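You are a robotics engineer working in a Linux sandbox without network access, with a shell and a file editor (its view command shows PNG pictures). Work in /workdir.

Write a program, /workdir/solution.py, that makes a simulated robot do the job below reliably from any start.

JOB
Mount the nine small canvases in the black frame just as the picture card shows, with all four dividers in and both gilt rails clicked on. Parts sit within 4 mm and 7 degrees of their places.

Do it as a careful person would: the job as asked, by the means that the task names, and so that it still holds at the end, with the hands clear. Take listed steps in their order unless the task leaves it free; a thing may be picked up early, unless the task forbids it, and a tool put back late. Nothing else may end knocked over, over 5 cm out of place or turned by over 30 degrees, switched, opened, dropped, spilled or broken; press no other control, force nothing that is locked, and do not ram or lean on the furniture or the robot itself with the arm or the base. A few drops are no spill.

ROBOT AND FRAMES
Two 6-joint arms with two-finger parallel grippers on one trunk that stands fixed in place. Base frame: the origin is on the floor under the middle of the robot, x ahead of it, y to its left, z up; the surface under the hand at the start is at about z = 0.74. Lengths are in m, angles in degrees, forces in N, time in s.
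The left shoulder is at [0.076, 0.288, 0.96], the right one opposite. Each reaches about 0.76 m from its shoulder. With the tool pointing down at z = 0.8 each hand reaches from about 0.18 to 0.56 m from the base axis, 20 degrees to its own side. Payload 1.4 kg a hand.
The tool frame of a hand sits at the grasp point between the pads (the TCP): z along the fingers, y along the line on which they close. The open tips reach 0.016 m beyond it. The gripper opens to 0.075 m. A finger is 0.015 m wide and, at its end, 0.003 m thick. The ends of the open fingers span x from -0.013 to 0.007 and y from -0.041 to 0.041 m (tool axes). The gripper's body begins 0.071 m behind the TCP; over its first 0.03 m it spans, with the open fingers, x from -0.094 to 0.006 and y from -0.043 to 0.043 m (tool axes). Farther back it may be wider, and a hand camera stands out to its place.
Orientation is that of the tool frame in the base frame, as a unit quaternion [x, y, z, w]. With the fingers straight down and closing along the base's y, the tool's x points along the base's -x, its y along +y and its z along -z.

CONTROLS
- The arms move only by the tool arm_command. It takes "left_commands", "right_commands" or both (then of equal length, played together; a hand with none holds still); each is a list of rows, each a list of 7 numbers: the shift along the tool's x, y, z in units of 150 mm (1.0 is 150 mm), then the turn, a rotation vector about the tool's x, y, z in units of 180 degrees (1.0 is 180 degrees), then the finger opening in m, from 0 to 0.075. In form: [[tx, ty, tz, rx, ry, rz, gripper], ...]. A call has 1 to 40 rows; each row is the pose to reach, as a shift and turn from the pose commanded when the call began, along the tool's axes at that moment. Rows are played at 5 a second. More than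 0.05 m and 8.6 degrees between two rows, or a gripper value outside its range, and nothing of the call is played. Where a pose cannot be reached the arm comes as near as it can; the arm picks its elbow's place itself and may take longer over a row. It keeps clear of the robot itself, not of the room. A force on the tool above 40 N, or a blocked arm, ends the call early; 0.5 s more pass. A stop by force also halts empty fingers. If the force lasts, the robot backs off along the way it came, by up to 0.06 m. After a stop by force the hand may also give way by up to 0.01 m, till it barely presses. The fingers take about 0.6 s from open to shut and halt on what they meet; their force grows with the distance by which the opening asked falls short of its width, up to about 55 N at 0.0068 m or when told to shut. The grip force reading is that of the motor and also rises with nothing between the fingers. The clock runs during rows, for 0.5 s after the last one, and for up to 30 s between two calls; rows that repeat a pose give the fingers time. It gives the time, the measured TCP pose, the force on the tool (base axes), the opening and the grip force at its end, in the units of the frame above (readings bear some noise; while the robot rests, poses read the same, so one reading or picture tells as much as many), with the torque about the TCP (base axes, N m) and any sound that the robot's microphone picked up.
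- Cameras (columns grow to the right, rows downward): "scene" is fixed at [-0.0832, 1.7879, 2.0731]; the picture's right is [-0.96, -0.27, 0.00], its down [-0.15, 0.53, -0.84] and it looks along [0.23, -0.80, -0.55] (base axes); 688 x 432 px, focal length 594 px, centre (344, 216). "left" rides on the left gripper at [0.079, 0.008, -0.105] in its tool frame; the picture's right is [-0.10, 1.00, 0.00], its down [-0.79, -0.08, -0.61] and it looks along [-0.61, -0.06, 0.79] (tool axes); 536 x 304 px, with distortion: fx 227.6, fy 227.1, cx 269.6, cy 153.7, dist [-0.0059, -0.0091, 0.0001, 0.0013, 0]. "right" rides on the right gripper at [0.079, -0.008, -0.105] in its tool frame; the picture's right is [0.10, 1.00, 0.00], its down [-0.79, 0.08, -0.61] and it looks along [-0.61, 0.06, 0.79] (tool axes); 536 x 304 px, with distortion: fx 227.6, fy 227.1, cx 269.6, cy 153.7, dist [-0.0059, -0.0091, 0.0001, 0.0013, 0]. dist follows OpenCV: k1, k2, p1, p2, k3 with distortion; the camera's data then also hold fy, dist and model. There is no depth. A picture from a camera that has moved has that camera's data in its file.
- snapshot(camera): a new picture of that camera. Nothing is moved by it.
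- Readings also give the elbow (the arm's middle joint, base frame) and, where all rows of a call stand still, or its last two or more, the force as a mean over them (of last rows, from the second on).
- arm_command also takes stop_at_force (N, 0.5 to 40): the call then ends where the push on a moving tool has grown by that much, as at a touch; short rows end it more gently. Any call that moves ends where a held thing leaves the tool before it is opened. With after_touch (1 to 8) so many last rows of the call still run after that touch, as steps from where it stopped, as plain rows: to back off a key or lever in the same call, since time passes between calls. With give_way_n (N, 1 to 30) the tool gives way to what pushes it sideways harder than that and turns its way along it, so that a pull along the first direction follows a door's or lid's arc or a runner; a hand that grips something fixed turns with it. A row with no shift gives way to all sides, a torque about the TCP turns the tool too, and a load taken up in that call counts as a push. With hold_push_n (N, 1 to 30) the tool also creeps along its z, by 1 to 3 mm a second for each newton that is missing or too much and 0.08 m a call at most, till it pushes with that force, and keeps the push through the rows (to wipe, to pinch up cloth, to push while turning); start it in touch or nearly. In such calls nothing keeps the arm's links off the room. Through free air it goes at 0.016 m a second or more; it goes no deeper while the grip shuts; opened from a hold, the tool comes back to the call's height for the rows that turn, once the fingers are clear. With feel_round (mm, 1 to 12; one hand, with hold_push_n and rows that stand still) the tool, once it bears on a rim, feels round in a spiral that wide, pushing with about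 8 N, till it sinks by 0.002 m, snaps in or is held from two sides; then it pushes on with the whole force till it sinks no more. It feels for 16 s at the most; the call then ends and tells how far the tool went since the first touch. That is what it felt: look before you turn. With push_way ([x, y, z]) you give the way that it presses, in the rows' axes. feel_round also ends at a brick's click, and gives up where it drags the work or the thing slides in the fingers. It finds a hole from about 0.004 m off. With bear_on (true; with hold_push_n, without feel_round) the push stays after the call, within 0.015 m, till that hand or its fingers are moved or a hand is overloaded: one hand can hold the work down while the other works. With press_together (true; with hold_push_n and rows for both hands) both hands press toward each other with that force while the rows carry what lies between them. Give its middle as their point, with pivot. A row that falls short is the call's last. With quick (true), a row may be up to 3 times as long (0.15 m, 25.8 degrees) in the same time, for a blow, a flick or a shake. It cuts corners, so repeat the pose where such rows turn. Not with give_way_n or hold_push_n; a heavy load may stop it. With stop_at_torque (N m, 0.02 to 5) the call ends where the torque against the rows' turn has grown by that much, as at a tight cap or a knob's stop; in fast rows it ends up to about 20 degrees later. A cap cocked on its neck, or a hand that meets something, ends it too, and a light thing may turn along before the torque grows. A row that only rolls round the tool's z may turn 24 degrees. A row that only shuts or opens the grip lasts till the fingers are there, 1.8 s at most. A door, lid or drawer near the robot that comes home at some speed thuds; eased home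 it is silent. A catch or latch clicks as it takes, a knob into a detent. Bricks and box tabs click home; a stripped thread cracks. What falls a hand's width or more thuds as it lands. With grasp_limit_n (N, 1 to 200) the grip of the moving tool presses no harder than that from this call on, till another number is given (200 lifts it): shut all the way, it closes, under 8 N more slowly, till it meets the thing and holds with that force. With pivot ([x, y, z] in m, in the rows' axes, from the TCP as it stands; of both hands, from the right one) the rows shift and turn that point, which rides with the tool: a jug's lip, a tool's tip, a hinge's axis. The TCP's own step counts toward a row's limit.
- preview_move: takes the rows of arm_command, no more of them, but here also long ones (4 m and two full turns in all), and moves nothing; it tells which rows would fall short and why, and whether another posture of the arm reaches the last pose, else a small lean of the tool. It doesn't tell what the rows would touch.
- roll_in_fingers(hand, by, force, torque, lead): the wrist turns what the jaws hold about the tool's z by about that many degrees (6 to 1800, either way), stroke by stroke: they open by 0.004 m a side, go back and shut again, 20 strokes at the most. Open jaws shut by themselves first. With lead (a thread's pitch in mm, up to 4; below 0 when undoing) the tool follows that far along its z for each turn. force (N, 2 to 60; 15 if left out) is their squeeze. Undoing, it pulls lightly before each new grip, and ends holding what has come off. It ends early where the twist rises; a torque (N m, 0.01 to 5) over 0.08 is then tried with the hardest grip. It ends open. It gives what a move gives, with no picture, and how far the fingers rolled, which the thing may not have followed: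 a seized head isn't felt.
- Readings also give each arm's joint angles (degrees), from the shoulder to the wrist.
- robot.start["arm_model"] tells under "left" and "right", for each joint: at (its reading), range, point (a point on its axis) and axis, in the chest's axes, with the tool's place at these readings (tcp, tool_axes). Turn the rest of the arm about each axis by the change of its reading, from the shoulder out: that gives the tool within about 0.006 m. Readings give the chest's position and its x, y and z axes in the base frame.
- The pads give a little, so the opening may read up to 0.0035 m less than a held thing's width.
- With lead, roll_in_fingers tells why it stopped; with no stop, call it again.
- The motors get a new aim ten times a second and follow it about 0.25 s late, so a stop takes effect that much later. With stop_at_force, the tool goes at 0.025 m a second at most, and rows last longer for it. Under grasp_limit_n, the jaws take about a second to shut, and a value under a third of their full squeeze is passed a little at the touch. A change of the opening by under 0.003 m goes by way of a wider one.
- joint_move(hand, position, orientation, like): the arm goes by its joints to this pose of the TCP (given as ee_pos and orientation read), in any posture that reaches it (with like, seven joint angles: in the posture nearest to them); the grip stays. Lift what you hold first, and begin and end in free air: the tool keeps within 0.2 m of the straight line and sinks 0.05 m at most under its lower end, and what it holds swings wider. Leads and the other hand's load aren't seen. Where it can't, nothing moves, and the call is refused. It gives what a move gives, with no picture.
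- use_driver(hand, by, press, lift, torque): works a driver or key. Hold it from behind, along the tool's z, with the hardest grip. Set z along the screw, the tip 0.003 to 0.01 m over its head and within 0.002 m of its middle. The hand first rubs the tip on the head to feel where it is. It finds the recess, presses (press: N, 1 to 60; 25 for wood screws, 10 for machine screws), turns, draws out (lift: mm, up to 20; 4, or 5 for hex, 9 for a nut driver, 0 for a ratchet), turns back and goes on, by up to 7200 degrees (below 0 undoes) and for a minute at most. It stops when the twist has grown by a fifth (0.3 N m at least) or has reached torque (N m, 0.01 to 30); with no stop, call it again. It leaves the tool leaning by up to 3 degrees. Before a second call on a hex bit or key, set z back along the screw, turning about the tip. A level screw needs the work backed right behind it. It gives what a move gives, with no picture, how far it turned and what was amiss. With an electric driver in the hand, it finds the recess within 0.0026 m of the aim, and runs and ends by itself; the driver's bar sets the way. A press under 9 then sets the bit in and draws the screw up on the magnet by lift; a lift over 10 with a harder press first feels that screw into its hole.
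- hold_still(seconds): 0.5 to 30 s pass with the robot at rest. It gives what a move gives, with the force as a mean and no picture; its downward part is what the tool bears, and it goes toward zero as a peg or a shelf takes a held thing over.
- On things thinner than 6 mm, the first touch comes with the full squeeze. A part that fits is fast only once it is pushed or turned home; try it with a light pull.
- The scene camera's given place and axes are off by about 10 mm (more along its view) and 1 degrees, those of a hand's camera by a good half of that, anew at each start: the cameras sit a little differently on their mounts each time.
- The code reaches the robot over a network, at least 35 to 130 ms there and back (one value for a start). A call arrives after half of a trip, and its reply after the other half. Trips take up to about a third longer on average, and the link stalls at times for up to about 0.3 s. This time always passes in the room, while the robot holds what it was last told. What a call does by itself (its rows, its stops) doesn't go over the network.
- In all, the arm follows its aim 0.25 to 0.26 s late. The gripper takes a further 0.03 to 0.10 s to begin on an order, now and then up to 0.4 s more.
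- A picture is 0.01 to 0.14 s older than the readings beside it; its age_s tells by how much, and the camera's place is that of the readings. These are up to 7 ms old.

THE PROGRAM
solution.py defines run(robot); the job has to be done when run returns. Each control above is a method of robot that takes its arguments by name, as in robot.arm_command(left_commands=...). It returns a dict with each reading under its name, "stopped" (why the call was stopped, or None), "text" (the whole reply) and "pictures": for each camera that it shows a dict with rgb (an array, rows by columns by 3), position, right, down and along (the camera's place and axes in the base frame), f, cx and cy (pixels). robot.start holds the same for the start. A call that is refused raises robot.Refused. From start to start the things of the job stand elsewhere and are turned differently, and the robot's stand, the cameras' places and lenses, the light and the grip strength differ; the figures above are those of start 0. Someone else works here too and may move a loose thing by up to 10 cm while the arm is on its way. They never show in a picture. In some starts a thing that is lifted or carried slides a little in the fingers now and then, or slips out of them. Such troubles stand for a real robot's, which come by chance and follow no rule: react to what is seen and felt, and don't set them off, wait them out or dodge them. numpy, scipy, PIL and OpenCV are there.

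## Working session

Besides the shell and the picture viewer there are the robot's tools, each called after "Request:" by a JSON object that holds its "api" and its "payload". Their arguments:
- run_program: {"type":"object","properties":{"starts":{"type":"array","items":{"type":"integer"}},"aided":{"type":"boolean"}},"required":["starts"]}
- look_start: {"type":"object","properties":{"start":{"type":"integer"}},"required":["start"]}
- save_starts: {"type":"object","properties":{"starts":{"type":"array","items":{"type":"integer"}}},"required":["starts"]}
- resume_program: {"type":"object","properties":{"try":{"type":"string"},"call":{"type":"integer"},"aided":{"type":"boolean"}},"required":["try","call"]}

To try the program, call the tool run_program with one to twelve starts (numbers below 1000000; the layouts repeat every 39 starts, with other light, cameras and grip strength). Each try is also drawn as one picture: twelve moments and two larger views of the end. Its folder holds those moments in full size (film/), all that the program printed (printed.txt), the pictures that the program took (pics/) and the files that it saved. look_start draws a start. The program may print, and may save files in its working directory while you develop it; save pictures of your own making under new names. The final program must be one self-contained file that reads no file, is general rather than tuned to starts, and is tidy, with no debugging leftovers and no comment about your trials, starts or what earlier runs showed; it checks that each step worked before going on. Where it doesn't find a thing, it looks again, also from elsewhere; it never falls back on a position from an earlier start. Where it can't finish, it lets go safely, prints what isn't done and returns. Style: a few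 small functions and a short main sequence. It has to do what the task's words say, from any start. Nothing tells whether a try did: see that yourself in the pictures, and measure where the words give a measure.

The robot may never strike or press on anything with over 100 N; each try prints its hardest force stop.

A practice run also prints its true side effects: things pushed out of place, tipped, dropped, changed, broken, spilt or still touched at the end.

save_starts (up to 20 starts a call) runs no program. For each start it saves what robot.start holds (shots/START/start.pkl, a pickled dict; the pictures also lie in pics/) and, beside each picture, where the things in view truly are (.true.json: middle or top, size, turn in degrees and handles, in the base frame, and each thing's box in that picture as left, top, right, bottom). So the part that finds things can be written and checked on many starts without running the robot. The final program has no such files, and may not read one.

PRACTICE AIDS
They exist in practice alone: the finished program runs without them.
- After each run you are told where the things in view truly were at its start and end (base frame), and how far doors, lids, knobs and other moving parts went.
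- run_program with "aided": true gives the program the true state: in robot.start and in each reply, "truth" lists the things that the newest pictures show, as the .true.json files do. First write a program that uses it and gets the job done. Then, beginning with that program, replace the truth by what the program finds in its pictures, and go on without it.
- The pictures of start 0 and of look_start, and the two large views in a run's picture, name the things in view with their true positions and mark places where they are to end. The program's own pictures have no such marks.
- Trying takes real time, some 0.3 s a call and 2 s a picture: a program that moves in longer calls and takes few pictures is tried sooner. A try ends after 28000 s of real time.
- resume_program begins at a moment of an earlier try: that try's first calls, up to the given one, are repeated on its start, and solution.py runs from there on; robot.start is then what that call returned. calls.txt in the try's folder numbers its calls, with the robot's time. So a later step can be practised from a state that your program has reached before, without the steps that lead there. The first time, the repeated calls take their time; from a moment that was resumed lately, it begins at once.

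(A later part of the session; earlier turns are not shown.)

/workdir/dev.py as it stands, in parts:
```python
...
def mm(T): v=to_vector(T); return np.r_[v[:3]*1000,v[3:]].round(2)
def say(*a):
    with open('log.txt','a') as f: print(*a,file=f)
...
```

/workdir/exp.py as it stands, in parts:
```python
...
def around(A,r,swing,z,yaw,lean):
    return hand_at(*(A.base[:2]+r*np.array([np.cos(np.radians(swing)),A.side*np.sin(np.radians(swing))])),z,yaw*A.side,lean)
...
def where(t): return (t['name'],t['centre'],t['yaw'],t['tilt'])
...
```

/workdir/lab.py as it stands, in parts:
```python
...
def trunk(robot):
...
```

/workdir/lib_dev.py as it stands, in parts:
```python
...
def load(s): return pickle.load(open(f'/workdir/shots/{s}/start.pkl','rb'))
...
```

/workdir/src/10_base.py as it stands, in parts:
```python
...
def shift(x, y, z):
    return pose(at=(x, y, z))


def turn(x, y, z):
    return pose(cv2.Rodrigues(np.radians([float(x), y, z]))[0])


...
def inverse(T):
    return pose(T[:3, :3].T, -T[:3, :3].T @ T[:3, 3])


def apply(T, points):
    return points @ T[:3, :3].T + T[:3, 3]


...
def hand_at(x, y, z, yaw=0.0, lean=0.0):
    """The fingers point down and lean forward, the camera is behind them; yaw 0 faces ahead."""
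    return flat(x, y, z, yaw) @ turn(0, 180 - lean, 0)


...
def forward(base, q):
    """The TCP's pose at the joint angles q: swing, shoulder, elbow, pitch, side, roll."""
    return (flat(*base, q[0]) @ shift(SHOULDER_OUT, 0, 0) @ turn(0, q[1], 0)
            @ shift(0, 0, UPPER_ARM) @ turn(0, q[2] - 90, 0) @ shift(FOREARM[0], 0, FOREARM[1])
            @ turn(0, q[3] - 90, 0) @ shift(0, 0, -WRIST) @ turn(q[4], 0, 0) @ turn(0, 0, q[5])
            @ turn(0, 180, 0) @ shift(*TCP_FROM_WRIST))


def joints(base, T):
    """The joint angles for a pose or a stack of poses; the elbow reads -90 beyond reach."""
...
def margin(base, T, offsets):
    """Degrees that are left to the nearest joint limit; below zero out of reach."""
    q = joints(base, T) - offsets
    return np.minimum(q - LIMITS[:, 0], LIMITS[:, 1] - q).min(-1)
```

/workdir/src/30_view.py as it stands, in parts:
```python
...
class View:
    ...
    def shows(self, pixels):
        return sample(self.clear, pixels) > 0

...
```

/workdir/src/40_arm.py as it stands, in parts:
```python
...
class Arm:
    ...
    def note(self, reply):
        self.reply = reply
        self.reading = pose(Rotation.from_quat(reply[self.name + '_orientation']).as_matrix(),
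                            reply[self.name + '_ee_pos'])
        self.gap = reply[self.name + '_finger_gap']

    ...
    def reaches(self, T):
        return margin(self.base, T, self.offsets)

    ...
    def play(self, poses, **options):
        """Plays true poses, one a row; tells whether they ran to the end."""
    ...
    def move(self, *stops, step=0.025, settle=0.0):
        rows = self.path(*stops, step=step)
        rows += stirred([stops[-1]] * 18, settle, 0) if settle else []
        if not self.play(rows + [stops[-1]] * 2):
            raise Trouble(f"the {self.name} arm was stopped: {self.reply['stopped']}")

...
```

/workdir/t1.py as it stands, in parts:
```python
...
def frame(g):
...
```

View /workdir/v/a.png

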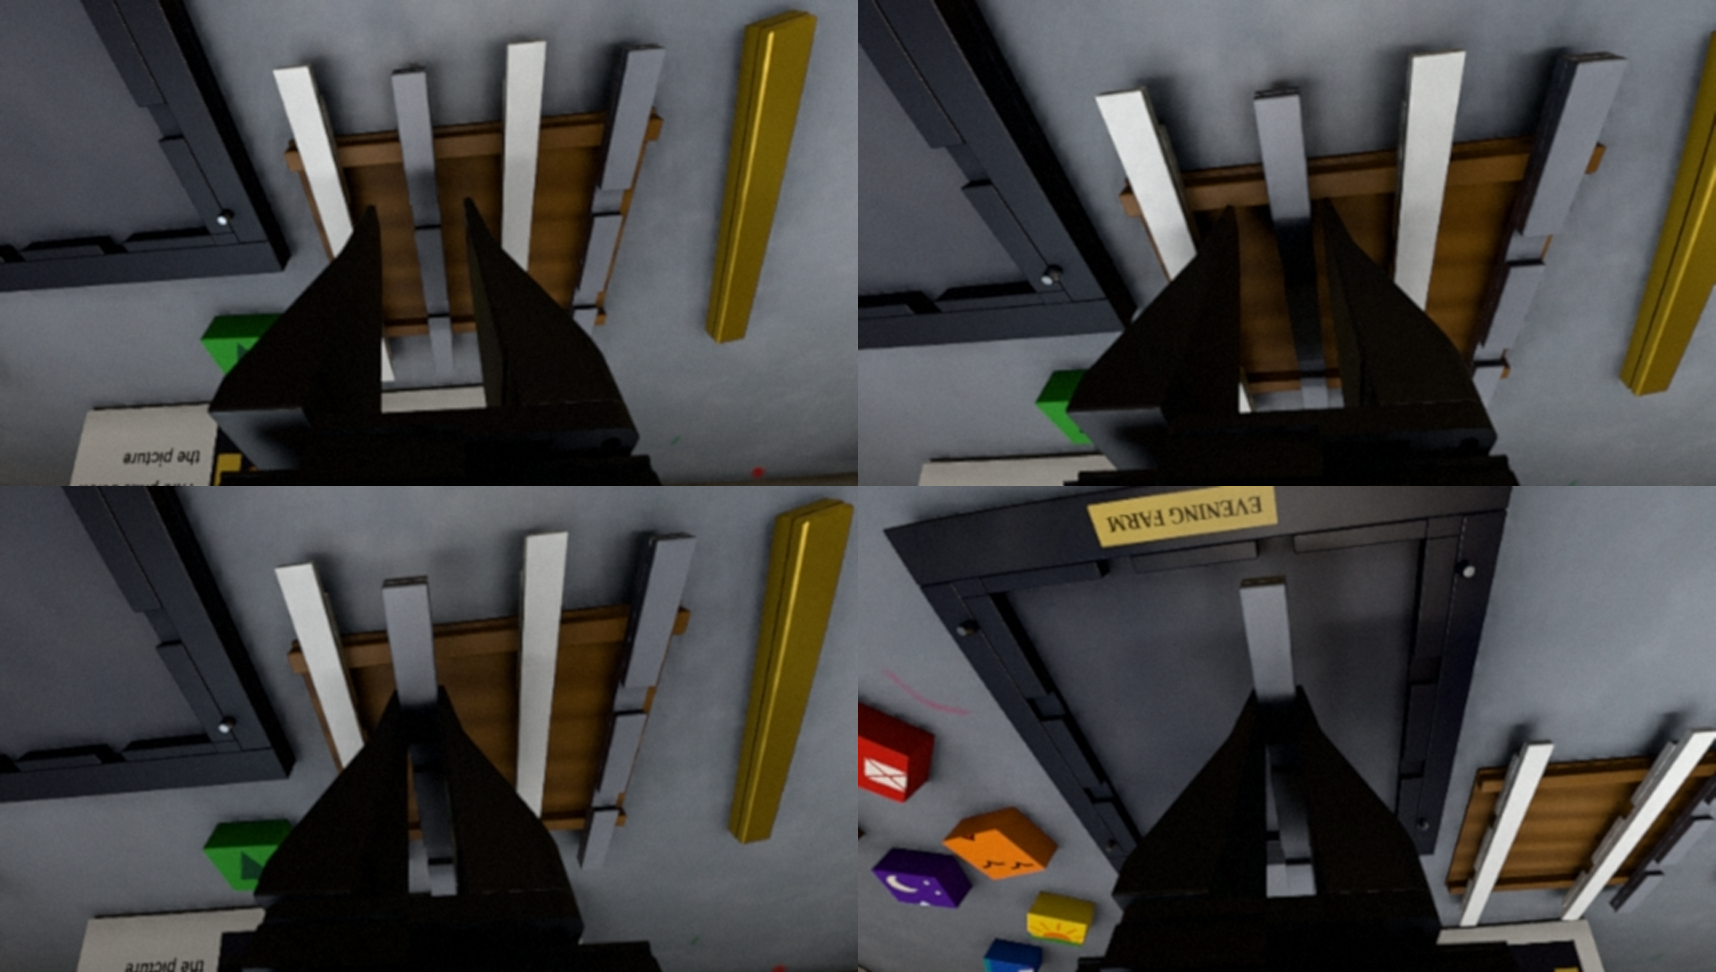

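```bash
cd /workdir && cat > solution.py <<'EOF'
exec(open('/workdir/lab.py').read())
def run(robot):
    L,R=Arm(robot,'left',1),Arm(robot,'right',-1); out=[]
    for A,B in ((L,R),(R,L)):
        B.move(around(B,.26,55,.96,55,0))
        bias=np.zeros(6)
        for r,sw,yaw,lean in ((.45,-40,0,0),(.3,0,60,0),(.55,-30,-20,25),(.42,-45,-100,0)):
            T=around(A,r,sw,.84,yaw,lean); q=joints(A.base,T); up=joints(A.base,shift(0,0,.02)@T)-q
            d=np.where(up<-1e-6,-1,1)*np.maximum(abs(up),[1.6,1.6,1.6,1.6,3,3])
            A.move(shift(0,0,.03)@T)
            def go(d,bias,n=4):
                A.play([forward(A.base,q+bias+d*s) for s in [1,1]+list(np.linspace(1,0,n+1))+[0]]); return q-joints(A.base,A.hand)
            a,b=go(d,0),go(-d,0); dead=(b-a)/2*np.sign(d); say(A.name[0],r,'dead',dead,'grav',(a+b)/2)
            e=[]
            for k in range(4):
                m=go(d,bias); bias=bias+m; e.append(mm(inverse(T)@A.hand)[[0,1,2,5]])
            say('   ilc',*e)
            r1=A.reading; A.note(robot.hold_still(seconds=4)); c=mm(inverse(r1)@A.reading)[:3]
            T2=shift(0,0,-.012)@T; A.play([forward(A.base,joints(A.base,shift(0,0,-z)@T)+bias) for z in (.003,.006,.009,.012,.012)])
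            say('   creep',c,'down',mm(inverse(T2)@A.hand))
            A.move(shift(0,0,.08)@T)
        A.move(around(A,.26,55,.96,55,0))
EOF
cat > t23.py <<'EOF'
exec(open('dev.py').read())
import re
O=pickle.load(open('runs/017_start0/trunk.pkl','rb')); base=np.array([.06,-.3,.96])
X=[];Y=[];lim=[]
for y,z,lean,yaw,xs,t in O:
    bad=set()
    if 'short' in t: bad={int(k)-2 for k in re.findall(r'\d+',t.split('(')[0])}
    first=min([b for b in bad if b>=0],default=len(xs)) if -1 not in bad else 0
    if 'body' not in t and bad: print(t[:150]); continue
    if 0<first<len(xs): lim.append((xs[first-1],y,z,yaw,lean))
    for i,x in enumerate(xs): X.append((x,y,z,yaw,lean)); Y.append(i>=first)
X=np.array(X);Y=np.array(Y); pickle.dump((X,Y,lim),open('trunkxy.pkl','wb')); print(len(X),Y.mean(),len(lim))
T=np.array([hand_at(*x) for x in lim]); Q=joints(base,T)
W=T[:,:3,3]-T[:,:3,:3]@TCP_FROM_WRIST; P=W-T[:,:3,2]*WRIST; C=T[:,:3,3]+T[:,:3,:3]@[.079,-.008,-.105]
for k in np.argsort(W[:,1])[::9]: print(np.array(lim[k]),'W',W[k].round(3),'C',C[k].round(3),Q[k].round(0))
EOF
python t23.py
```

```text
14618 0.23566835408400602 335
[  0.15  -0.47   0.85 -46.35 -25.  ] W [ 0.23 -0.55  0.98] C [ 0.12 -0.45  0.98] [-56.  24. 117.  64.  -4.   9.]
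[  0.16  -0.48   0.77  -2.12 -15.  ] W [ 0.24 -0.48  0.91] C [ 0.11 -0.49  0.89] [-45.  26. 134.  31. -10.  42.]
[ 0.21 -0.48  0.77 48.49 10.  ] W [ 0.22 -0.47  0.94] C [ 0.15 -0.55  0.85] [-46.  15. 144.  23.  10.  94.]
[ 0.19 -0.45  0.85  7.29 35.  ] W [ 0.13 -0.46  1.01] C [ 0.06 -0.47  0.89] [-67. -18. 152.  35.  33.  71.]
[  0.19  -0.45   0.85 -56.42  20.  ] W [ 0.19 -0.43  1.02] C [ 0.13 -0.36  0.92] [-47. -18. 150.  28.  -3.  -9.]
[  0.23  -0.38   0.77 -74.82   0.  ] W [ 0.24 -0.42  0.93] C [ 0.2  -0.3   0.87] [-33.  13. 147.  19.  -0. -41.]
[   0.25   -0.42    0.77 -122.81   20.  ] W [ 0.26 -0.4   0.94] C [ 0.3  -0.32  0.84] [-27.  13. 146.  23. -20. -96.]
[  0.2   -0.38   0.85 -17.52   0.  ] W [ 0.25 -0.39  1.02] C [ 0.13 -0.36  0.95] [-26.  -6. 141.  45.   0.   9.]
[ 0.13 -0.42  0.93 52.87  0.  ] W [ 0.16 -0.38  1.1 ] C [ 0.09 -0.49  1.03] [-40. -33. 139.  74.   0.  93.]
[ 0.21 -0.4   0.8  41.91  0.  ] W [ 0.25 -0.37  0.97] C [ 0.16 -0.46  0.91] [-21.   1. 149.  30.   0.  63.]
[  0.21  -0.28   0.85 -71.69 -15.  ] W [ 0.24 -0.36  1.  ] C [ 0.19 -0.24  0.97] [-19.  -4. 145.  49.  12. -51.]
[  0.17  -0.37   0.93 -90.87  20.  ] W [ 0.17 -0.35  1.1 ] C [ 0.16 -0.26  1.  ] [-25. -38. 140.  69. -18. -65.]
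[  0.21  -0.31   0.8  -24.09   0.  ] W [ 0.25 -0.33  0.97] C [ 0.14 -0.29  0.91] [ -9.   1. 150.  30.  -0. -15.]
[  0.19  -0.27   0.93 -67.89   0.  ] W [ 0.2  -0.31  1.1 ] C [ 0.15 -0.2   1.03] [ -4. -29. 138.  72.  -0. -64.]
[  0.18  -0.18   0.93 -82.67 -25.  ] W [ 0.19 -0.29  1.06] C [ 0.17 -0.16  1.06] [  3. -30. 146.  66.  25. -85.]
[  0.21  -0.18   0.85 -74.56 -25.  ] W [ 0.24 -0.28  0.98] C [ 0.2  -0.15  0.98] [  5.  -4. 150.  40.  25. -78.]
[ 0.3  -0.24  0.8  29.   35.  ] W [ 0.25 -0.27  0.96] C [ 0.2  -0.31  0.84] [  8.  -5. 161.  -9.  12.  17.]
[  0.24  -0.26   0.77 -64.83  20.  ] W [ 0.23 -0.25  0.94] C [ 0.19 -0.17  0.84] [ 16.   5. 157.  15. -20. -80.]
[  0.22  -0.13   0.8  -74.28 -25.  ] W [ 0.25 -0.24  0.93] C [ 0.21 -0.11  0.93] [ 18.  10. 152.  17.  25. -93.]
[  0.19  -0.26   0.93 126.31   0.  ] W [ 0.17 -0.23  1.1 ] C [ 0.25 -0.32  1.03] [ 33. -33. 139.  73.   0.  93.]
[  0.27  -0.19   0.77 -34.14  10.  ] W [ 0.28 -0.2   0.94] C [ 0.18 -0.15  0.85] [ 24.  15. 144.  16.  -9. -58.]
[ 0.23 -0.23  0.77 69.61  0.  ] W [ 0.25 -0.18  0.93] C [ 0.21 -0.3   0.87] [ 32.  14. 147.  19.   0.  38.]
[  0.13  -0.2    0.93 137.53   0.  ] W [ 0.1  -0.17  1.1 ] C [ 0.2  -0.25  1.03] [ 73. -31. 138.  73.   0.  65.]
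[  0.26  -0.15   0.77 135.39  20.  ] W [ 0.27 -0.16  0.94] C [ 0.34 -0.22  0.84] [ 34.  19. 138.  28.  20. 102.]
[ 0.31 -0.12  0.77 16.83 35.  ] W [ 0.26 -0.14  0.93] C [ 0.2  -0.16  0.81] [ 40.  17. 149. -19. -13. -19.]
[  0.24  -0.11   0.8  135.68  20.  ] W [ 0.25 -0.12  0.97] C [ 0.32 -0.18  0.87] [ 43.  13. 134.  34.  20.  93.]
[  0.21  -0.09   0.85 123.13  20.  ] W [ 0.22 -0.11  1.02] C [ 0.28 -0.18  0.92] [ 50.   2. 133.  39.  19.  72.]
[  0.21  -0.07   0.77 -40.45   0.  ] W [ 0.25 -0.09  0.93] C [ 0.15 -0.02  0.87] [ 48.  23. 133.  24.  -0. -88.]
[  0.2    0.01   0.8  -42.19 -25.  ] W [ 0.29 -0.07  0.93] C [0.18 0.02 0.93] [ 46.  30. 120.  31.  25. -88.]
[  0.24  -0.01   0.77 139.03  35.  ] W [ 0.28 -0.05  0.93] C [ 0.34 -0.08  0.81] [ 49.  33. 116.  31.  35.  91.]
[  0.27  -0.06   0.77 115.19   0.  ] W [ 0.25 -0.02  0.93] C [ 0.31 -0.13  0.87] [ 56.  32. 117.  31.   0.  59.]
[  0.27  -0.01   0.77 141.38  10.  ] W [ 0.26 -0.    0.94] C [ 0.35 -0.07  0.85] [ 57.  34. 112.  33.  10.  85.]
[  0.12  -0.06   0.93 144.01 -25.  ] W [0.03 0.01 1.06] C [ 0.15 -0.07  1.06] [ 95.  15. 108.  74. -19.  46.]
[ 0.21  0.04  0.85 66.55 20.  ] W [0.21 0.03 1.02] C [ 0.18 -0.07  0.92] [ 66.  20. 112.  28.   0.   1.]
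[ 0.23  0.01  0.77 77.65  0.  ] W [0.24 0.05 0.93] C [ 0.22 -0.07  0.87] [ 63.  41. 101.  38.   0.  15.]
[ 0.24  0.07  0.77 55.66 20.  ] W [0.23 0.06 0.94] C [ 0.18 -0.02  0.84] [ 65.  38. 106.  16.  -3.  -8.]
[ 0.22  0.08  0.8  38.93 10.  ] W [0.23 0.09 0.97] C [0.15 0.01 0.89] [ 66.  40.  91.  40.  -5. -27.]
[  0.23   0.07   0.85 123.39 -15.  ] W [0.18 0.14 1.  ] C [0.27 0.03 0.97] [ 74.  51.  65.  74. -11.  48.]
```

Request:
{"api": "run_program", "payload": {"starts": [18,5,11], "aided": true}}

```text
start 18: the program crashed; ended at 28 s after 10 calls; force stops 0; side effects: none; picture: runs/018_start18/film.png
truly, at the start (base frame, m): floater frame middle [0.338, -0.042, 0.751], turned -90.0 degrees; short divider middle [0.46, 0.254, 0.757], turned -90.0 degrees; long divider middle [0.459, 0.21, 0.757], turned -90.0 degrees; short divider middle [0.459, 0.166, 0.757], turned -90.0 degrees; long divider middle [0.459, 0.122, 0.757], turned -90.0 degrees; moon canvas middle [0.459, -0.337, 0.751], turned 73.0 degrees; cloud canvas middle [0.388, -0.471, 0.751], turned -70.0 degrees; bird canvas middle [0.42, -0.239, 0.751], turned -79.0 degrees; mountain canvas middle [0.625, -0.356, 0.751], turned -30.0 degrees; sun canvas middle [0.536, -0.252, 0.751], turned 59.0 degrees; barn canvas middle [0.326, -0.267, 0.751], turned 138.0 degrees; lake canvas middle [0.302, -0.478, 0.751], turned 19.0 degrees; tree canvas middle [0.532, 0.032, 0.751], turned 89.0 degrees; field canvas middle [0.386, -0.387, 0.751], turned -90.0 degrees; gilt rail middle [0.455, 0.336, 0.747], turned -76.0 degrees; gilt rail middle [0.314, 0.432, 0.747], turned 85.0 degrees
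truly, at the end (base frame, m): floater frame middle [0.338, -0.042, 0.751], turned -90.0 degrees; short divider middle [0.46, 0.254, 0.757], turned -90.0 degrees; long divider middle [0.459, 0.21, 0.757], turned -90.0 degrees; short divider middle [0.459, 0.166, 0.757], turned -90.0 degrees; long divider middle [0.459, 0.122, 0.757], turned -90.0 degrees; moon canvas middle [0.459, -0.337, 0.751], turned 73.0 degrees; cloud canvas middle [0.388, -0.471, 0.751], turned -70.0 degrees; bird canvas middle [0.42, -0.239, 0.751], turned -79.0 degrees; mountain canvas middle [0.625, -0.356, 0.751], turned -30.0 degrees; sun canvas middle [0.536, -0.252, 0.751], turned 59.0 degrees; barn canvas middle [0.326, -0.267, 0.751], turned 138.0 degrees; lake canvas middle [0.302, -0.478, 0.751], turned 19.0 degrees; tree canvas middle [0.532, 0.032, 0.751], turned 89.0 degrees; field canvas middle [0.386, -0.387, 0.751], turned -90.0 degrees; gilt rail middle [0.455, 0.336, 0.747], turned -76.0 degrees; gilt rail middle [0.314, 0.432, 0.747], turned 85.0 degrees
Traceback (most recent call last):
  File "solution.py", line 21, in run
    A.move(shift(0,0,.08)@T)
    ~~~~~~^^^^^^^^^^^^^^^^^^
  File "/workdir/src/40_arm.py", line 96, in move
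    if not self.play(rows + [stops[-1]] * 2):
           ~~~~~~~~~^^^^^^^^^^^^^^^^^^^^^^^^
  File "/workdir/src/40_arm.py", line 60, in play
    raise Trouble(f'the {self.name} arm does not reach there')
<run_path>.Trouble: the left arm does not reach there

start 5: the program crashed; ended at 25 s after 10 calls; force stops 0; side effects: none; picture: runs/018_start5/film.png
truly, at the start (base frame, m): floater frame middle [0.368, -0.053, 0.751], turned -91.0 degrees; short divider middle [0.407, 0.258, 0.757], turned -83.0 degrees; long divider middle [0.413, 0.214, 0.757], turned -83.0 degrees; short divider middle [0.418, 0.17, 0.757], turned -83.0 degrees; long divider middle [0.424, 0.127, 0.757], turned -83.0 degrees; moon canvas middle [0.403, -0.494, 0.751], turned 6.0 degrees; cloud canvas middle [0.219, -0.409, 0.751], turned -52.0 degrees; bird canvas middle [0.348, -0.412, 0.751], turned 106.0 degrees; mountain canvas middle [0.55, -0.194, 0.751], turned 1.0 degrees; sun canvas middle [0.55, -0.318, 0.751], turned 140.0 degrees; barn canvas middle [0.367, -0.317, 0.751], turned -26.0 degrees; lake canvas middle [0.676, -0.416, 0.751], turned 97.0 degrees; tree canvas middle [0.452, -0.27, 0.751], turned 78.0 degrees; field canvas middle [0.271, -0.322, 0.751], turned -40.0 degrees; gilt rail middle [0.335, 0.343, 0.747], turned -85.0 degrees; gilt rail middle [0.436, 0.447, 0.747], turned 101.0 degrees
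truly, at the end (base frame, m): floater frame middle [0.368, -0.053, 0.751], turned -91.0 degrees; short divider middle [0.407, 0.258, 0.757], turned -83.0 degrees; long divider middle [0.413, 0.214, 0.757], turned -83.0 degrees; short divider middle [0.418, 0.17, 0.757], turned -83.0 degrees; long divider middle [0.424, 0.127, 0.757], turned -83.0 degrees; moon canvas middle [0.403, -0.494, 0.751], turned 6.0 degrees; cloud canvas middle [0.219, -0.409, 0.751], turned -52.0 degrees; bird canvas middle [0.348, -0.412, 0.751], turned 106.0 degrees; mountain canvas middle [0.55, -0.194, 0.751], turned 1.0 degrees; sun canvas middle [0.55, -0.318, 0.751], turned 140.0 degrees; barn canvas middle [0.367, -0.317, 0.751], turned -26.0 degrees; lake canvas middle [0.676, -0.416, 0.751], turned 97.0 degrees; tree canvas middle [0.452, -0.27, 0.751], turned 78.0 degrees; field canvas middle [0.271, -0.322, 0.751], turned -40.0 degrees; gilt rail middle [0.335, 0.343, 0.747], turned -85.0 degrees; gilt rail middle [0.436, 0.447, 0.747], turned 101.0 degrees
Traceback (most recent call last):
  File "solution.py", line 21, in run
    A.move(shift(0,0,.08)@T)
    ~~~~~~^^^^^^^^^^^^^^^^^^
  File "/workdir/src/40_arm.py", line 96, in move
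    if not self.play(rows + [stops[-1]] * 2):
           ~~~~~~~~~^^^^^^^^^^^^^^^^^^^^^^^^
  File "/workdir/src/40_arm.py", line 60, in play
    raise Trouble(f'the {self.name} arm does not reach there')
<run_path>.Trouble: the left arm does not reach there

start 11: the program crashed; ended at 27 s after 10 calls; force stops 0; side effects: none; picture: runs/018_start11/film.png
truly, at the start (base frame, m): floater frame middle [0.438, 0.015, 0.751], turned -90.0 degrees; short divider middle [0.447, 0.309, 0.757], turned -93.0 degrees; long divider middle [0.445, 0.265, 0.757], turned -93.0 degrees; short divider middle [0.443, 0.221, 0.757], turned -93.0 degrees; long divider middle [0.441, 0.177, 0.757], turned -93.0 degrees; moon canvas middle [0.517, -0.295, 0.751], turned 144.0 degrees; cloud canvas middle [0.374, -0.306, 0.751], turned -20.0 degrees; bird canvas middle [0.261, -0.01, 0.751], turned 101.0 degrees; mountain canvas middle [0.494, -0.414, 0.751], turned 161.0 degrees; sun canvas middle [0.265, -0.295, 0.751], turned 19.0 degrees; barn canvas middle [0.399, -0.179, 0.751], turned 109.0 degrees; lake canvas middle [0.637, -0.338, 0.751], turned -133.0 degrees; tree canvas middle [0.541, -0.186, 0.751], turned 5.0 degrees; field canvas middle [0.305, -0.158, 0.751], turned -48.0 degrees; gilt rail middle [0.393, 0.378, 0.747], turned -89.0 degrees; gilt rail middle [0.523, 0.428, 0.747], turned 87.0 degrees
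truly, at the end (base frame, m): floater frame middle [0.438, 0.015, 0.751], turned -90.0 degrees; short divider middle [0.447, 0.309, 0.757], turned -93.0 degrees; long divider middle [0.445, 0.265, 0.757], turned -93.0 degrees; short divider middle [0.443, 0.221, 0.757], turned -93.0 degrees; long divider middle [0.441, 0.177, 0.757], turned -93.0 degrees; moon canvas middle [0.517, -0.295, 0.751], turned 144.0 degrees; cloud canvas middle [0.374, -0.306, 0.751], turned -20.0 degrees; bird canvas middle [0.261, -0.01, 0.751], turned 101.0 degrees; mountain canvas middle [0.494, -0.414, 0.751], turned 161.0 degrees; sun canvas middle [0.265, -0.295, 0.751], turned 19.0 degrees; barn canvas middle [0.399, -0.179, 0.751], turned 109.0 degrees; lake canvas middle [0.637, -0.338, 0.751], turned -133.0 degrees; tree canvas middle [0.541, -0.186, 0.751], turned 5.0 degrees; field canvas middle [0.305, -0.158, 0.751], turned -48.0 degrees; gilt rail middle [0.393, 0.378, 0.747], turned -89.0 degrees; gilt rail middle [0.523, 0.428, 0.747], turned 87.0 degrees
Traceback (most recent call last):
  File "solution.py", line 21, in run
    A.move(shift(0,0,.08)@T)
    ~~~~~~^^^^^^^^^^^^^^^^^^
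  File "/workdir/src/40_arm.py", line 96, in move
    if not self.play(rows + [stops[-1]] * 2):
           ~~~~~~~~~^^^^^^^^^^^^^^^^^^^^^^^^
  File "/workdir/src/40_arm.py", line 60, in play
    raise Trouble(f'the {self.name} arm does not reach there')
<run_path>.Trouble: the left arm does not reach there
```

```bash
cd /workdir && python - <<'EOF'
s=open('solution.py').read()
s=s.replace("T=around(A,r,sw,.84,yaw,lean)","T=around(A,r,sw,.815,yaw,lean)").replace("A.move(shift(0,0,.08)@T)","A.move(shift(0,0,.035)@T)").replace("(.55,-30,-20,25),(.42,-45,-100,0)","(.55,-30,-20,25),(.42,-45,-120,0)")
s=s.replace("        for r,sw,yaw,lean in","        A.move(around(A,.36,-30,.9,0,0))\n        for r,sw,yaw,lean in").replace("        A.move(around(A,.26,55,.96,55,0))","        A.move(around(A,.36,-30,.9,0,0),around(A,.26,55,.96,55,0))")
open('solution.py','w').write(s)
exec(open('exp.py').read())
class A: base=np.array([.06,.3,.96]); side=1
for r,sw,yaw,lean in ((.45,-40,0,0),(.3,0,60,0),(.55,-30,-20,25),(.42,-45,-120,0)):
    print([round(float(margin(A.base,around(A,r,sw,z,yaw,lean),0))) for z in (.8,.85)],end=' ')
print()
X,Y,lim=pickle.load(open('trunkxy.pkl','rb')); lim=np.array(lim)
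T=np.array([hand_at(*x) for x in lim]); W=T[:,:3,3]-T[:,:3,:3]@TCP_FROM_WRIST; Q=joints(np.array([.06,-.3,.96]),T)
for z0,z1 in ((.88,.92),(.92,.95),(.95,.99),(.99,1.04),(1.04,1.08),(1.08,1.15)):
    print(z0,z1,end=': ')
    for y0,y1 in ((-.7,-.45),(-.45,-.35),(-.35,-.22),(-.22,-.1),(-.1,0),(0,.2)):
        k=(W[:,2]>z0)&(W[:,2]<=z1)&(W[:,1]>y0)&(W[:,1]<=y1)
        print('%d %.3f-%.3f'%(k.sum(),W[k,0].min(),W[k,0].max()) if k.any() else '-',end=' | ')
    print()
TT=np.array([hand_at(*x) for x in X])
# which tool point best predicts the limit
best=[]
for a in np.arange(-.1,.11,.02):
  for c in np.arange(-.26,0.01,.02):
    P=T[:,:3,3]+T[:,:3,:3]@[a,0,c]; k=(lim[:,2]<.86)&(W[:,1]>-.45)&(W[:,1]<.05); best.append((P[k,0].std(),a,c,P[k,0].max(),P[k,0].mean()))
print(np.round(sorted(best)[:3],3))
EOF
```

```text
[22, 12] [46, 35] [40, 33] [32, 23] 
0.88 0.92: 4 0.218-0.244 | 5 0.221-0.283 | 4 0.257-0.286 | 3 0.196-0.264 | 3 0.224-0.263 | 6 0.227-0.272 | 
0.92 0.95: 12 0.114-0.288 | 19 0.204-0.295 | 12 0.232-0.290 | 23 0.229-0.290 | 19 0.221-0.294 | 13 0.211-0.245 | 
0.95 0.99: 10 0.129-0.240 | 16 0.209-0.300 | 18 0.208-0.257 | 13 0.199-0.263 | 11 0.209-0.262 | 15 0.199-0.260 | 
0.99 1.04: 4 0.127-0.262 | 11 0.186-0.269 | 15 0.184-0.275 | 21 0.127-0.254 | 9 0.177-0.266 | 16 0.141-0.231 | 
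1.04 1.08: - | 3 0.194-0.209 | 4 0.191-0.241 | 1 0.175-0.175 | - | 1 0.034-0.034 | 
1.08 1.15: - | 16 0.101-0.206 | 21 0.151-0.210 | 5 0.100-0.185 | 1 0.058-0.058 | 1 0.082-0.082 | 
[[ 0.02 -0.02 -0.1   0.28  0.23]
 [ 0.02 -0.02 -0.08  0.29  0.23]
 [ 0.02 -0.02 -0.12  0.28  0.23]]
```

Request:
{"api": "run_program", "payload": {"starts": [18,5], "aided": true}}

```text
start 18: the program ran to its end; ended at 228 s after 88 calls; force stops 0; side effects: none; picture: runs/019_start18/film.png
truly, at the start (base frame, m): floater frame middle [0.338, -0.042, 0.751], turned -90.0 degrees; short divider middle [0.46, 0.254, 0.757], turned -90.0 degrees; long divider middle [0.459, 0.21, 0.757], turned -90.0 degrees; short divider middle [0.459, 0.166, 0.757], turned -90.0 degrees; long divider middle [0.459, 0.122, 0.757], turned -90.0 degrees; moon canvas middle [0.459, -0.337, 0.751], turned 73.0 degrees; cloud canvas middle [0.388, -0.471, 0.751], turned -70.0 degrees; bird canvas middle [0.42, -0.239, 0.751], turned -79.0 degrees; mountain canvas middle [0.625, -0.356, 0.751], turned -30.0 degrees; sun canvas middle [0.536, -0.252, 0.751], turned 59.0 degrees; barn canvas middle [0.326, -0.267, 0.751], turned 138.0 degrees; lake canvas middle [0.302, -0.478, 0.751], turned 19.0 degrees; tree canvas middle [0.532, 0.032, 0.751], turned 89.0 degrees; field canvas middle [0.386, -0.387, 0.751], turned -90.0 degrees; gilt rail middle [0.455, 0.336, 0.747], turned -76.0 degrees; gilt rail middle [0.314, 0.432, 0.747], turned 85.0 degrees
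truly, at the end (base frame, m): floater frame middle [0.338, -0.042, 0.751], turned -90.0 degrees; short divider middle [0.46, 0.254, 0.757], turned -90.0 degrees; long divider middle [0.459, 0.21, 0.757], turned -90.0 degrees; short divider middle [0.459, 0.166, 0.757], turned -90.0 degrees; long divider middle [0.459, 0.122, 0.757], turned -90.0 degrees; moon canvas middle [0.459, -0.337, 0.751], turned 73.0 degrees; cloud canvas middle [0.388, -0.471, 0.751], turned -70.0 degrees; bird canvas middle [0.42, -0.239, 0.751], turned -79.0 degrees; mountain canvas middle [0.625, -0.356, 0.751], turned -30.0 degrees; sun canvas middle [0.536, -0.252, 0.751], turned 59.0 degrees; barn canvas middle [0.326, -0.267, 0.751], turned 138.0 degrees; lake canvas middle [0.302, -0.478, 0.751], turned 19.0 degrees; tree canvas middle [0.532, 0.032, 0.751], turned 89.0 degrees; field canvas middle [0.386, -0.387, 0.751], turned -90.0 degrees; gilt rail middle [0.455, 0.336, 0.747], turned -76.0 degrees; gilt rail middle [0.314, 0.432, 0.747], turned 85.0 degrees

start 5: the program ran to its end; ended at 223 s after 88 calls; force stops 0; side effects: none; picture: runs/019_start5/film.png
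truly, at the start (base frame, m): floater frame middle [0.368, -0.053, 0.751], turned -91.0 degrees; short divider middle [0.407, 0.258, 0.757], turned -83.0 degrees; long divider middle [0.413, 0.214, 0.757], turned -83.0 degrees; short divider middle [0.418, 0.17, 0.757], turned -83.0 degrees; long divider middle [0.424, 0.127, 0.757], turned -83.0 degrees; moon canvas middle [0.403, -0.494, 0.751], turned 6.0 degrees; cloud canvas middle [0.219, -0.409, 0.751], turned -52.0 degrees; bird canvas middle [0.348, -0.412, 0.751], turned 106.0 degrees; mountain canvas middle [0.55, -0.194, 0.751], turned 1.0 degrees; sun canvas middle [0.55, -0.318, 0.751], turned 140.0 degrees; barn canvas middle [0.367, -0.317, 0.751], turned -26.0 degrees; lake canvas middle [0.676, -0.416, 0.751], turned 97.0 degrees; tree canvas middle [0.452, -0.27, 0.751], turned 78.0 degrees; field canvas middle [0.271, -0.322, 0.751], turned -40.0 degrees; gilt rail middle [0.335, 0.343, 0.747], turned -85.0 degrees; gilt rail middle [0.436, 0.447, 0.747], turned 101.0 degrees
truly, at the end (base frame, m): floater frame middle [0.368, -0.053, 0.751], turned -91.0 degrees; short divider middle [0.407, 0.258, 0.757], turned -83.0 degrees; long divider middle [0.413, 0.214, 0.757], turned -83.0 degrees; short divider middle [0.418, 0.17, 0.757], turned -83.0 degrees; long divider middle [0.424, 0.127, 0.757], turned -83.0 degrees; moon canvas middle [0.403, -0.494, 0.751], turned 6.0 degrees; cloud canvas middle [0.219, -0.409, 0.751], turned -52.0 degrees; bird canvas middle [0.348, -0.412, 0.751], turned 106.0 degrees; mountain canvas middle [0.55, -0.194, 0.751], turned 1.0 degrees; sun canvas middle [0.55, -0.318, 0.751], turned 140.0 degrees; barn canvas middle [0.367, -0.317, 0.751], turned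 -26.0 degrees; lake canvas middle [0.676, -0.416, 0.751], turned 97.0 degrees; tree canvas middle [0.452, -0.27, 0.751], turned 78.0 degrees; field canvas middle [0.271, -0.322, 0.751], turned -40.0 degrees; gilt rail middle [0.335, 0.343, 0.747], turned -85.0 degrees; gilt rail middle [0.436, 0.447, 0.747], turned 101.0 degrees
```

```bash
cd /workdir && cat runs/019_start18/log.txt; head -12 runs/019_start5/log.txt
```

```text
l 0.45 dead [ 0.04  0.44 -0.04  0.09  0.37  0.36] grav [-0.06  0.04 -0.23  0.1   0.07  0.  ]
   ilc [-0.78  0.55 -2.2  -0.34] [ 0.52 -0.05  2.   -0.11] [-1.88  0.65 -2.1   0.  ] [ 0.82 -0.95 -2.6   0.11]
   creep [0.1 0.1 0.2] down [ 0.52 -0.35  0.8   0.    0.23  0.11]
l 0.3 dead [0.11 0.15 0.39 0.45 0.23 0.27] grav [-0.03 -0.07 -0.14  0.18  0.08  0.15]
   ilc [-0.97 -0.48  0.5  -0.26] [0.1  0.98 0.8  0.25] [ 0.2  -0.46 -0.2   0.1 ] [-0.04  0.14  0.3  -0.16]
   creep [0.05 0.09 0.1 ] down [ 0.77 -0.67  0.1  -0.17  0.3   0.16]
l 0.55 dead [0.21 0.41 0.38 0.62 0.08 0.3 ] grav [-0.01 -0.08 -0.   -0.28 -0.09 -0.12]
   ilc [-0.54 -0.87 -1.96 -0.14] [ 0.28 -0.13  0.42  0.14] [ 1.33  0.55  1.59 -0.2 ] [ 0.55 -0.71  0.74  0.13]
   creep [-0.16 -0.06 -0.04] down [-1.8  -0.59 -2.14  0.09 -0.1   0.27]
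l 0.42 dead [0.11 0.45 0.06 0.08 0.16 0.15] grav [ 0.11 -0.04 -0.26  0.24 -0.01 -0.11]
   ilc [ 0.14  0.28 -2.3   0.25] [-0.58  0.23  0.4  -0.16] [ 0.35  0.04 -0.4  -0.16] [ 0.11  0.42 -0.5   0.25]
   creep [-0.1  -0.17  0.2 ] down [-0.68  0.06  1.2  -0.08 -0.31  0.25]
r 0.45 dead [0.12 0.3  0.39 0.32 0.3  0.22] grav [-0.04  0.06 -0.17  0.03  0.09  0.04]
   ilc [ 0.32  2.05 -4.8  -0.34] [-0.18 -0.15  0.2   0.  ] [ 0.52 -0.15  1.    0.11] [ 0.12  0.35  1.3  -0.23]
   creep [-0.1 -0.   0.1] down [-1.08  0.45 -2.2  -0.11 -0.23 -0.11]
r 0.3 dead [0.18 0.22 0.23 0.35 0.08 0.08] grav [ 0.06 -0.19  0.17 -0.39 -0.05 -0.06]
   ilc [ 0.   -0.81 -0.2   0.26] [ 1.5  -0.4   0.3  -0.16] [-0.67 -0.04 -0.4  -0.1 ] [-0.12 -0.19 -0.1  -0.1 ]
   creep [ 0.14 -0.04 -0.1 ] down [-0.45 -0.03  0.9  -0.06 -0.1   0.26]
r 0.55 dead [0.13 0.44 0.3  0.2  0.18 0.46] grav [-0.04 -0.33  0.63 -0.43 -0.03  0.  ]
   ilc [-2.34 -0.05 -0.56  0.19] [ 0.46 -0.11  0.34  0.05] [ 0.47  0.18 -0.88  0.04] [-0.81 -0.02  0.49 -0.22]
   creep [ 0.24 -0.06  0.22] down [ 1.92 -1.06  0.65  0.39 -0.05  0.33]
r 0.42 dead [ 0.09  0.44 -0.05  0.13  0.16  0.16] grav [-0.03 -0.05  0.16 -0.07 -0.12  0.03]
   ilc [ 0.39  0.9  -0.4   0.16] [ 0.91  1.2   1.8  -0.1 ] [-0.93 -1.02 -1.7   0.  ] [ 0.45  0.59 -0.    0.1 ]
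   creep [0.17 0.1  0.2 ] down [ 0.13 -0.86  0.2   0.21  0.14  0.16]
l 0.45 dead [ 0.18  0.59 -0.14 -0.    0.26  0.33] grav [-0.01 -0.07 -0.04  0.12 -0.08  0.07]
   ilc [-2.28  0.95 -3.3  -0.46] [0.52 0.45 1.7  0.11] [ 0.62 -0.45 -0.4  -0.  ] [ 0.42  0.25 -0.9  -0.  ]
   creep [-0.3 -0.3  0.2] down [-0.58 -1.15 -1.3   0.46  0.    0.11]
l 0.3 dead [0.22 0.39 0.09 0.26 0.22 0.04] grav [ 0.1   0.21 -0.3   0.25 -0.07 -0.1 ]
   ilc [-1.91 -0.51  0.4  -0.  ] [ 1.24 -0.25  0.7  -0.1 ] [-0.57 -0.59  0.    0.16] [-0.12  0.99 -0.9  -0.26]
   creep [0.14 0.04 0.1 ] down [ 1.05 -1.18 -0.7   0.26  0.02  0.16]
l 0.55 dead [ 0.08  0.51 -0.43 -0.29  0.39  0.34] grav [-0.04 -0.14 -0.36  0.22  0.01  0.13]
   ilc [-2.91 -1.55 -3.17  0.34] [ 0.91  0.97  1.34 -0.39] [3.21 0.01 2.81 0.19] [-2.5  -1.05 -2.48 -0.08]
   creep [ 0.14 -0.16 -0.06] down [-1.13 -0.59 -0.69 -0.04 -0.09  0.19]
l 0.42 dead [0.09 0.4  0.38 0.33 0.27 0.12] grav [ 0.01 -0.12 -0.03  0.1  -0.01  0.04]
   ilc [0.98 0.72 1.4  0.25] [-0.91 -0.15 -1.5  -0.  ] [ 0.38 -2.51  1.1  -0.1 ] [-0.64  2.12 -0.2   0.25]
   creep [-0.01 -0.22  0.1 ] down [-0.43 -0.31 -0.    0.06 -0.1   0.1 ]
```

```bash
cd /workdir && cat > t24.py <<'EOF'
exec(open('dev.py').read())
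X,Y,lim=pickle.load(open('trunkxy.pkl','rb')); lim=np.array(lim)
lim=lim[lim[:,1]>-.5]
T=np.array([hand_at(*x) for x in lim]); base=np.array([.06,-.3,.96])
def gap(T,p):
    pts=np.array([[p[0],-.008,p[1]],[p[2],0,p[3]],[p[4],0,p[5]]]); r=p[6:9]
    P=T[:,None,:3,3]+np.einsum('nij,kj->nki',T[:,:3,:3],pts)
    dx=P[...,0]-p[9]; dz=np.maximum(np.maximum(P[...,2]-p[10],p[11]-P[...,2]),0); dy=np.maximum(abs(P[...,1])-p[12],0)
    return np.sqrt(np.maximum(dx,0)**2+dz**2+dy**2)+np.minimum(dx,0)*.3-r
p0=np.array([.079,-.105,-.06,-.1,-.044,-.17,.04,.05,.06,.14,.92,.8,.42])
res=least_squares(lambda p:np.r_[gap(T,p).min(1),.02*(p-p0)],p0,loss='soft_l1',f_scale=.004); p=res.x; g=gap(T,p)
np.set_printoptions(precision=3)
print(p); e=g.min(1); print(len(e),np.percentile(e,[0,2,10,50,90,98,100]),np.bincount(g.argmin(1)))
for k in np.argsort(-e)[:12]: print(lim[k],g[k],joints(base,T[k]).round())
EOF
python t24.py; grep -c . runs/017_start18/calls.txt; head -30 runs/017_start18/calls.txt | cut -c1-200
```

```text
[ 0.051 -0.064 -0.022 -0.037 -0.03  -0.164 -0.047 -0.018 -0.013  0.281  0.952  0.777  0.466]
329 [-0.035 -0.012 -0.007 -0.     0.007  0.012  0.021] [  7 221 101]
[ 0.267 -0.239  0.93  -0.906 35.   ] [0.021 0.035 0.118] [ 23. -35. 144.  38. -13. -20.]
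[ 0.177 -0.489  0.8    1.222  0.   ] [0.033 0.016 0.016] [-50.  11. 138.  31.   0.  51.]
[ 0.231 -0.258  0.93  34.3   35.   ] [0.016 0.024 0.111] [  4. -45. 147.  47.  17.  26.]
[ 0.195 -0.186  0.93  50.76  20.   ] [0.031 0.015 0.124] [ 39. -31. 138.  53.   4.  11.]
[ 0.186 -0.178  0.93  52.896 20.   ] [0.029 0.012 0.122] [ 43. -31. 138.  53.   3.   9.]
[ 0.276 -0.409  0.765 -4.805 10.   ] [0.027 0.029 0.012] [-26.  16. 141.  13.   4.  21.]
[ 0.276 -0.006  0.765 14.866 10.   ] [0.029 0.028 0.012] [ 52.  36. 109.  28.  -6. -37.]
[  0.276  -0.241   0.765 -18.836  10.   ] [0.028 0.028 0.012] [ 13.  13. 146.  12.  -5. -32.]
[  0.276  -0.214   0.765 -18.949  10.   ] [0.028 0.028 0.012] [ 20.  15. 144.  14.  -6. -38.]
[  0.285  -0.274   0.85  139.826 -25.   ] [0.071 0.011 0.026] [ 34. -11. 155.  29. -24. 107.]
[  0.303  -0.458   0.765 -14.745  20.   ] [0.033 0.048 0.011] [-34.  18. 140.   3.   6.  18.]
[  0.186  -0.28    0.93  -59.457  10.   ] [0.04  0.011 0.129] [  3. -33. 138.  70.  -9. -62.]
377
1 2.6 s arm_command
2 2.6 s snapshot
3 8.6 s arm_command
4 8.7 s snapshot
5 11.8 s arm_command
6 11.9 s snapshot
7 14.3 s arm_command
8 14.3 s snapshot
9 16.4 s arm_command
10 16.5 s snapshot
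11 18.6 s arm_command
12 18.7 s snapshot
13 21.6 s arm_command
14 21.7 s snapshot
15 25.0 s arm_command
16 25.1 s snapshot
17 28.3 s arm_command
18 28.4 s snapshot
19 32.4 s arm_command
20 32.5 s snapshot
21 34.8 s arm_command
22 34.9 s snapshot
23 40.7 s arm_command
24 40.8 s snapshot
25 42.4 s arm_command
26 44.2 s arm_command
27 44.3 s snapshot
28 44.4 s snapshot
29 47.6 s arm_command
30 47.7 s snapshot
```

```bash
cd /workdir && cat > src/45_plan.py <<'EOF'


# ---------------------------------------------------------------- planning grips

LIFT = shift(0, 0, 0.045)
ALONG = {SHORT: 0.058, LONG: 0.056, RAIL: 0.045}


def grip(shape, side, lean, where=None):
    """The hand's pose in a part's frame. Bars are held near one end, so that this end shows."""
    a = np.radians(lean)
    lowest = max(0.0159 * np.cos(a) + 0.0055 * np.sin(a), 0.0124 * np.cos(a) - 0.0073 * np.sin(a))
    x, y = where or (-ALONG.get(shape, 0), 0)
    return turn(0, 0, side) @ hand_at(x - 0.01 * np.sin(a), y, shape.height - 0.008 + lowest, 0, lean)


def grips(shape):
    if shape is FRAME:
        return [grip(shape, side, lean, (x, y)) for side in range(0, 360, 90) for lean in (0, 15, 30)
                for x in (-0.06, 0) for y in (-0.107, 0.107)]
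    if shape in BARS:
        return [grip(shape, side, lean) for side in (90, 270) for lean in (-12, 0, 8, 16, 24, 32)]
    return [grip(shape, side, lean) for side in range(0, 360, 90) for lean in (-26, -13, 0, 10, 20, 30, 40)]


def width(shape):
    return 0.0295 if shape is FRAME else 2 * shape.half[0]


def hand_points(opening):
    """Corners of the fingers, the gripper's body and the camera, in the tool frame."""
    fingers = [(x, opening / 2 + y, z) for z, front, thick in
               ((0.014, -0.008, 0.003), (0.004, -0.015, 0.005), (-0.012, -0.029, 0.008), (-0.03, -0.045, 0.015))
               for x, y in ((0.006, thick), (front, thick), (front, 0))]
    body = [(x, y, z) for x, z in ((-0.094, -0.071), (0.096, -0.092), (0.111, -0.112)) for y in (0.012, 0.04)]
    points = np.array(fingers + body)
    return np.r_[points, points * [1, -1, 1]]


def outline(shape, room=0.0):
    """Points all over a part's underside, and some room round it."""
    x, y = (np.linspace(-half, half, int(half / 0.012) + 2) for half in shape.half + room)
    return np.array([(a, b, 0.004) for a in x for b in y])


def intrusion(poses, points, obstacles):
    """How deep the points, carried by each pose, reach into the obstacles (pose, half, height)."""
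    world = np.einsum('nij,kj->nki', poses[:, :3, :3], points) + poses[:, None, :3, 3]
    depth = np.full(len(poses), -1.0)
    for T, half, height in obstacles:
        local = apply(inverse(T), world)
        inside = np.minimum((half - np.abs(local[..., :2])).min(2), height - local[..., 2])
        depth = np.maximum(depth, inside.max(1))
    return depth


def effort(arm, hands):
    """How awkward it is for an arm to work at each of these poses."""
    spare = np.minimum(arm.reaches(hands), arm.reaches(LIFT @ hands))
    room = np.minimum(room_to_trunk(hands), room_to_trunk(LIFT @ hands))
    lean = np.degrees(np.arccos(np.clip(-hands[..., 2, 2], -1, 1)))
    cost = (np.maximum(24 - spare, 0) / 10) ** 2 + (lean / 24) ** 2 + np.maximum(0.02 - room, 0) / 0.01
    return np.where((spare > 6) & (room > -0.03), cost, np.inf)


def plan_hop(arms, shape, now, goals, spots, obstacles, banned=()):
    """The first move on the cheapest way from now to one of the goals, maybe by way of spots
    where the part is set down and taken anew: (cost, arm, grip, target, is it the goal)."""
    options = [(arm, G) for arm in arms for G in grips(shape)]
    first, last = np.zeros((2, len(options)))
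    ends, between = np.zeros(len(options), int), np.zeros((len(options), len(spots)))
    for k, (arm, G) in enumerate(options):
        def cost(poses, weight=1):
            hands = np.array(poses) @ G
            allowed = [not any(arm is who and np.abs(hand - T).max() < 0.01 for who, T in banned)
                       for hand in hands] if banned else True
            return np.where(allowed, weight * effort(arm, hands), np.inf)

        cramped = intrusion((now @ G)[None], hand_points(width(shape) + 0.012), obstacles)[0]
        first[k] = cost([now])[0] + max(cramped + 0.003, 0) / 0.001
        at_goals = cost(goals, 2)
        last[k], ends[k] = at_goals.min(), at_goals.argmin()
        between[k] = cost(spots) if len(spots) else 0
    ahead = np.full(len(spots), np.inf)
    for _ in range(3):
        onward = np.minimum(last, (between + ahead).min(1, initial=np.inf))
        ahead = 2 + (between + onward[:, None]).min(0)
    total = first[:, None] + np.c_[last, between + ahead]
    k, way = np.unravel_index(total.argmin(), total.shape)
    return total[k, way], *options[k], spots[way - 1] if way else goals[ends[k]], way == 0
EOF
python - <<'EOF'
s=open('/workdir/src/10_base.py').read()
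s=s.rstrip('\n')+'''


def room_to_trunk(T):
    """Roughly how far a hand is from the robot's own body."""
    points = T[..., None, :3, 3] + np.einsum('...ij,kj->...ki', T[..., :3, :3], np.array(
        [(0.051, 0, -0.064), (-0.022, 0, -0.037), (-0.03, 0, -0.164)]))
    x, y, z = np.moveaxis(points, -1, 0)
    beside = np.hypot(np.maximum(np.abs(y) - 0.466, 0), np.maximum(np.abs(z - 0.865) - 0.088, 0))
    room = np.hypot(np.maximum(x - 0.281, 0), beside) + 0.3 * np.minimum(x - 0.281, 0)
    return (room + [0.047, 0.018, 0.013]).min(-1)
'''
open('/workdir/src/10_base.py','w').write(s)
exec(open('/workdir/dev.py').read())
for y in (-.42,-.3,-.13):
  for lean in (-26,-13,0,20):
    print(y,lean,[ (yaw,round(float(next((x for x in np.arange(.12,.4,.005) if room_to_trunk(hand_at(x,y,.768,yaw,lean))>0),9)),3)) for yaw in (-90,-45,0,45,90,135)])
X,Y,lim=pickle.load(open('/workdir/trunkxy.pkl','rb')); r=room_to_trunk(np.array([hand_at(*x) for x in X]))
for a in np.arange(-.03,.04,.005): k=(r>a)&(r<=a+.005)&(X[:,2]<.86); print('%.3f'%a,k.sum(),'%.2f'%Y[k].mean(),end=' | ')
EOF
```

```text
-0.42 -26 [(-90, 0.225), (-45, 0.2), (0, 0.19), (45, 0.2), (90, 0.24), (135, 0.31)]
-0.42 -13 [(-90, 0.225), (-45, 0.2), (0, 0.195), (45, 0.2), (90, 0.24), (135, 0.285)]
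-0.42 0 [(-90, 0.24), (-45, 0.22), (0, 0.21), (45, 0.22), (90, 0.24), (135, 0.26)]
-0.42 20 [(-90, 0.24), (-45, 0.26), (0, 0.27), (45, 0.26), (90, 0.24), (135, 0.23)]
-0.3 -26 [(-90, 0.24), (-45, 0.2), (0, 0.19), (45, 0.2), (90, 0.24), (135, 0.31)]
-0.3 -13 [(-90, 0.24), (-45, 0.2), (0, 0.195), (45, 0.2), (90, 0.24), (135, 0.285)]
-0.3 0 [(-90, 0.24), (-45, 0.22), (0, 0.21), (45, 0.22), (90, 0.24), (135, 0.26)]
-0.3 20 [(-90, 0.24), (-45, 0.26), (0, 0.27), (45, 0.26), (90, 0.24), (135, 0.23)]
-0.13 -26 [(-90, 0.24), (-45, 0.2), (0, 0.19), (45, 0.2), (90, 0.24), (135, 0.31)]
-0.13 -13 [(-90, 0.24), (-45, 0.2), (0, 0.195), (45, 0.2), (90, 0.24), (135, 0.285)]
-0.13 0 [(-90, 0.24), (-45, 0.22), (0, 0.21), (45, 0.22), (90, 0.24), (135, 0.26)]
-0.13 20 [(-90, 0.24), (-45, 0.26), (0, 0.27), (45, 0.26), (90, 0.24), (135, 0.23)]
-0.030 385 1.00 | -0.025 439 0.99 | -0.020 474 0.98 | -0.015 510 0.94 | -0.010 549 0.85 | -0.005 557 0.54 | 0.000 572 0.19 | 0.005 574 0.06 | 0.010 516 0.00 | 0.015 388 0.00 | 0.020 225 0.00 | 0.025 257 0.00 | 0.030 288 0.00 | 0.035 350 0.00 | 0.040 376 0.00 | 
```

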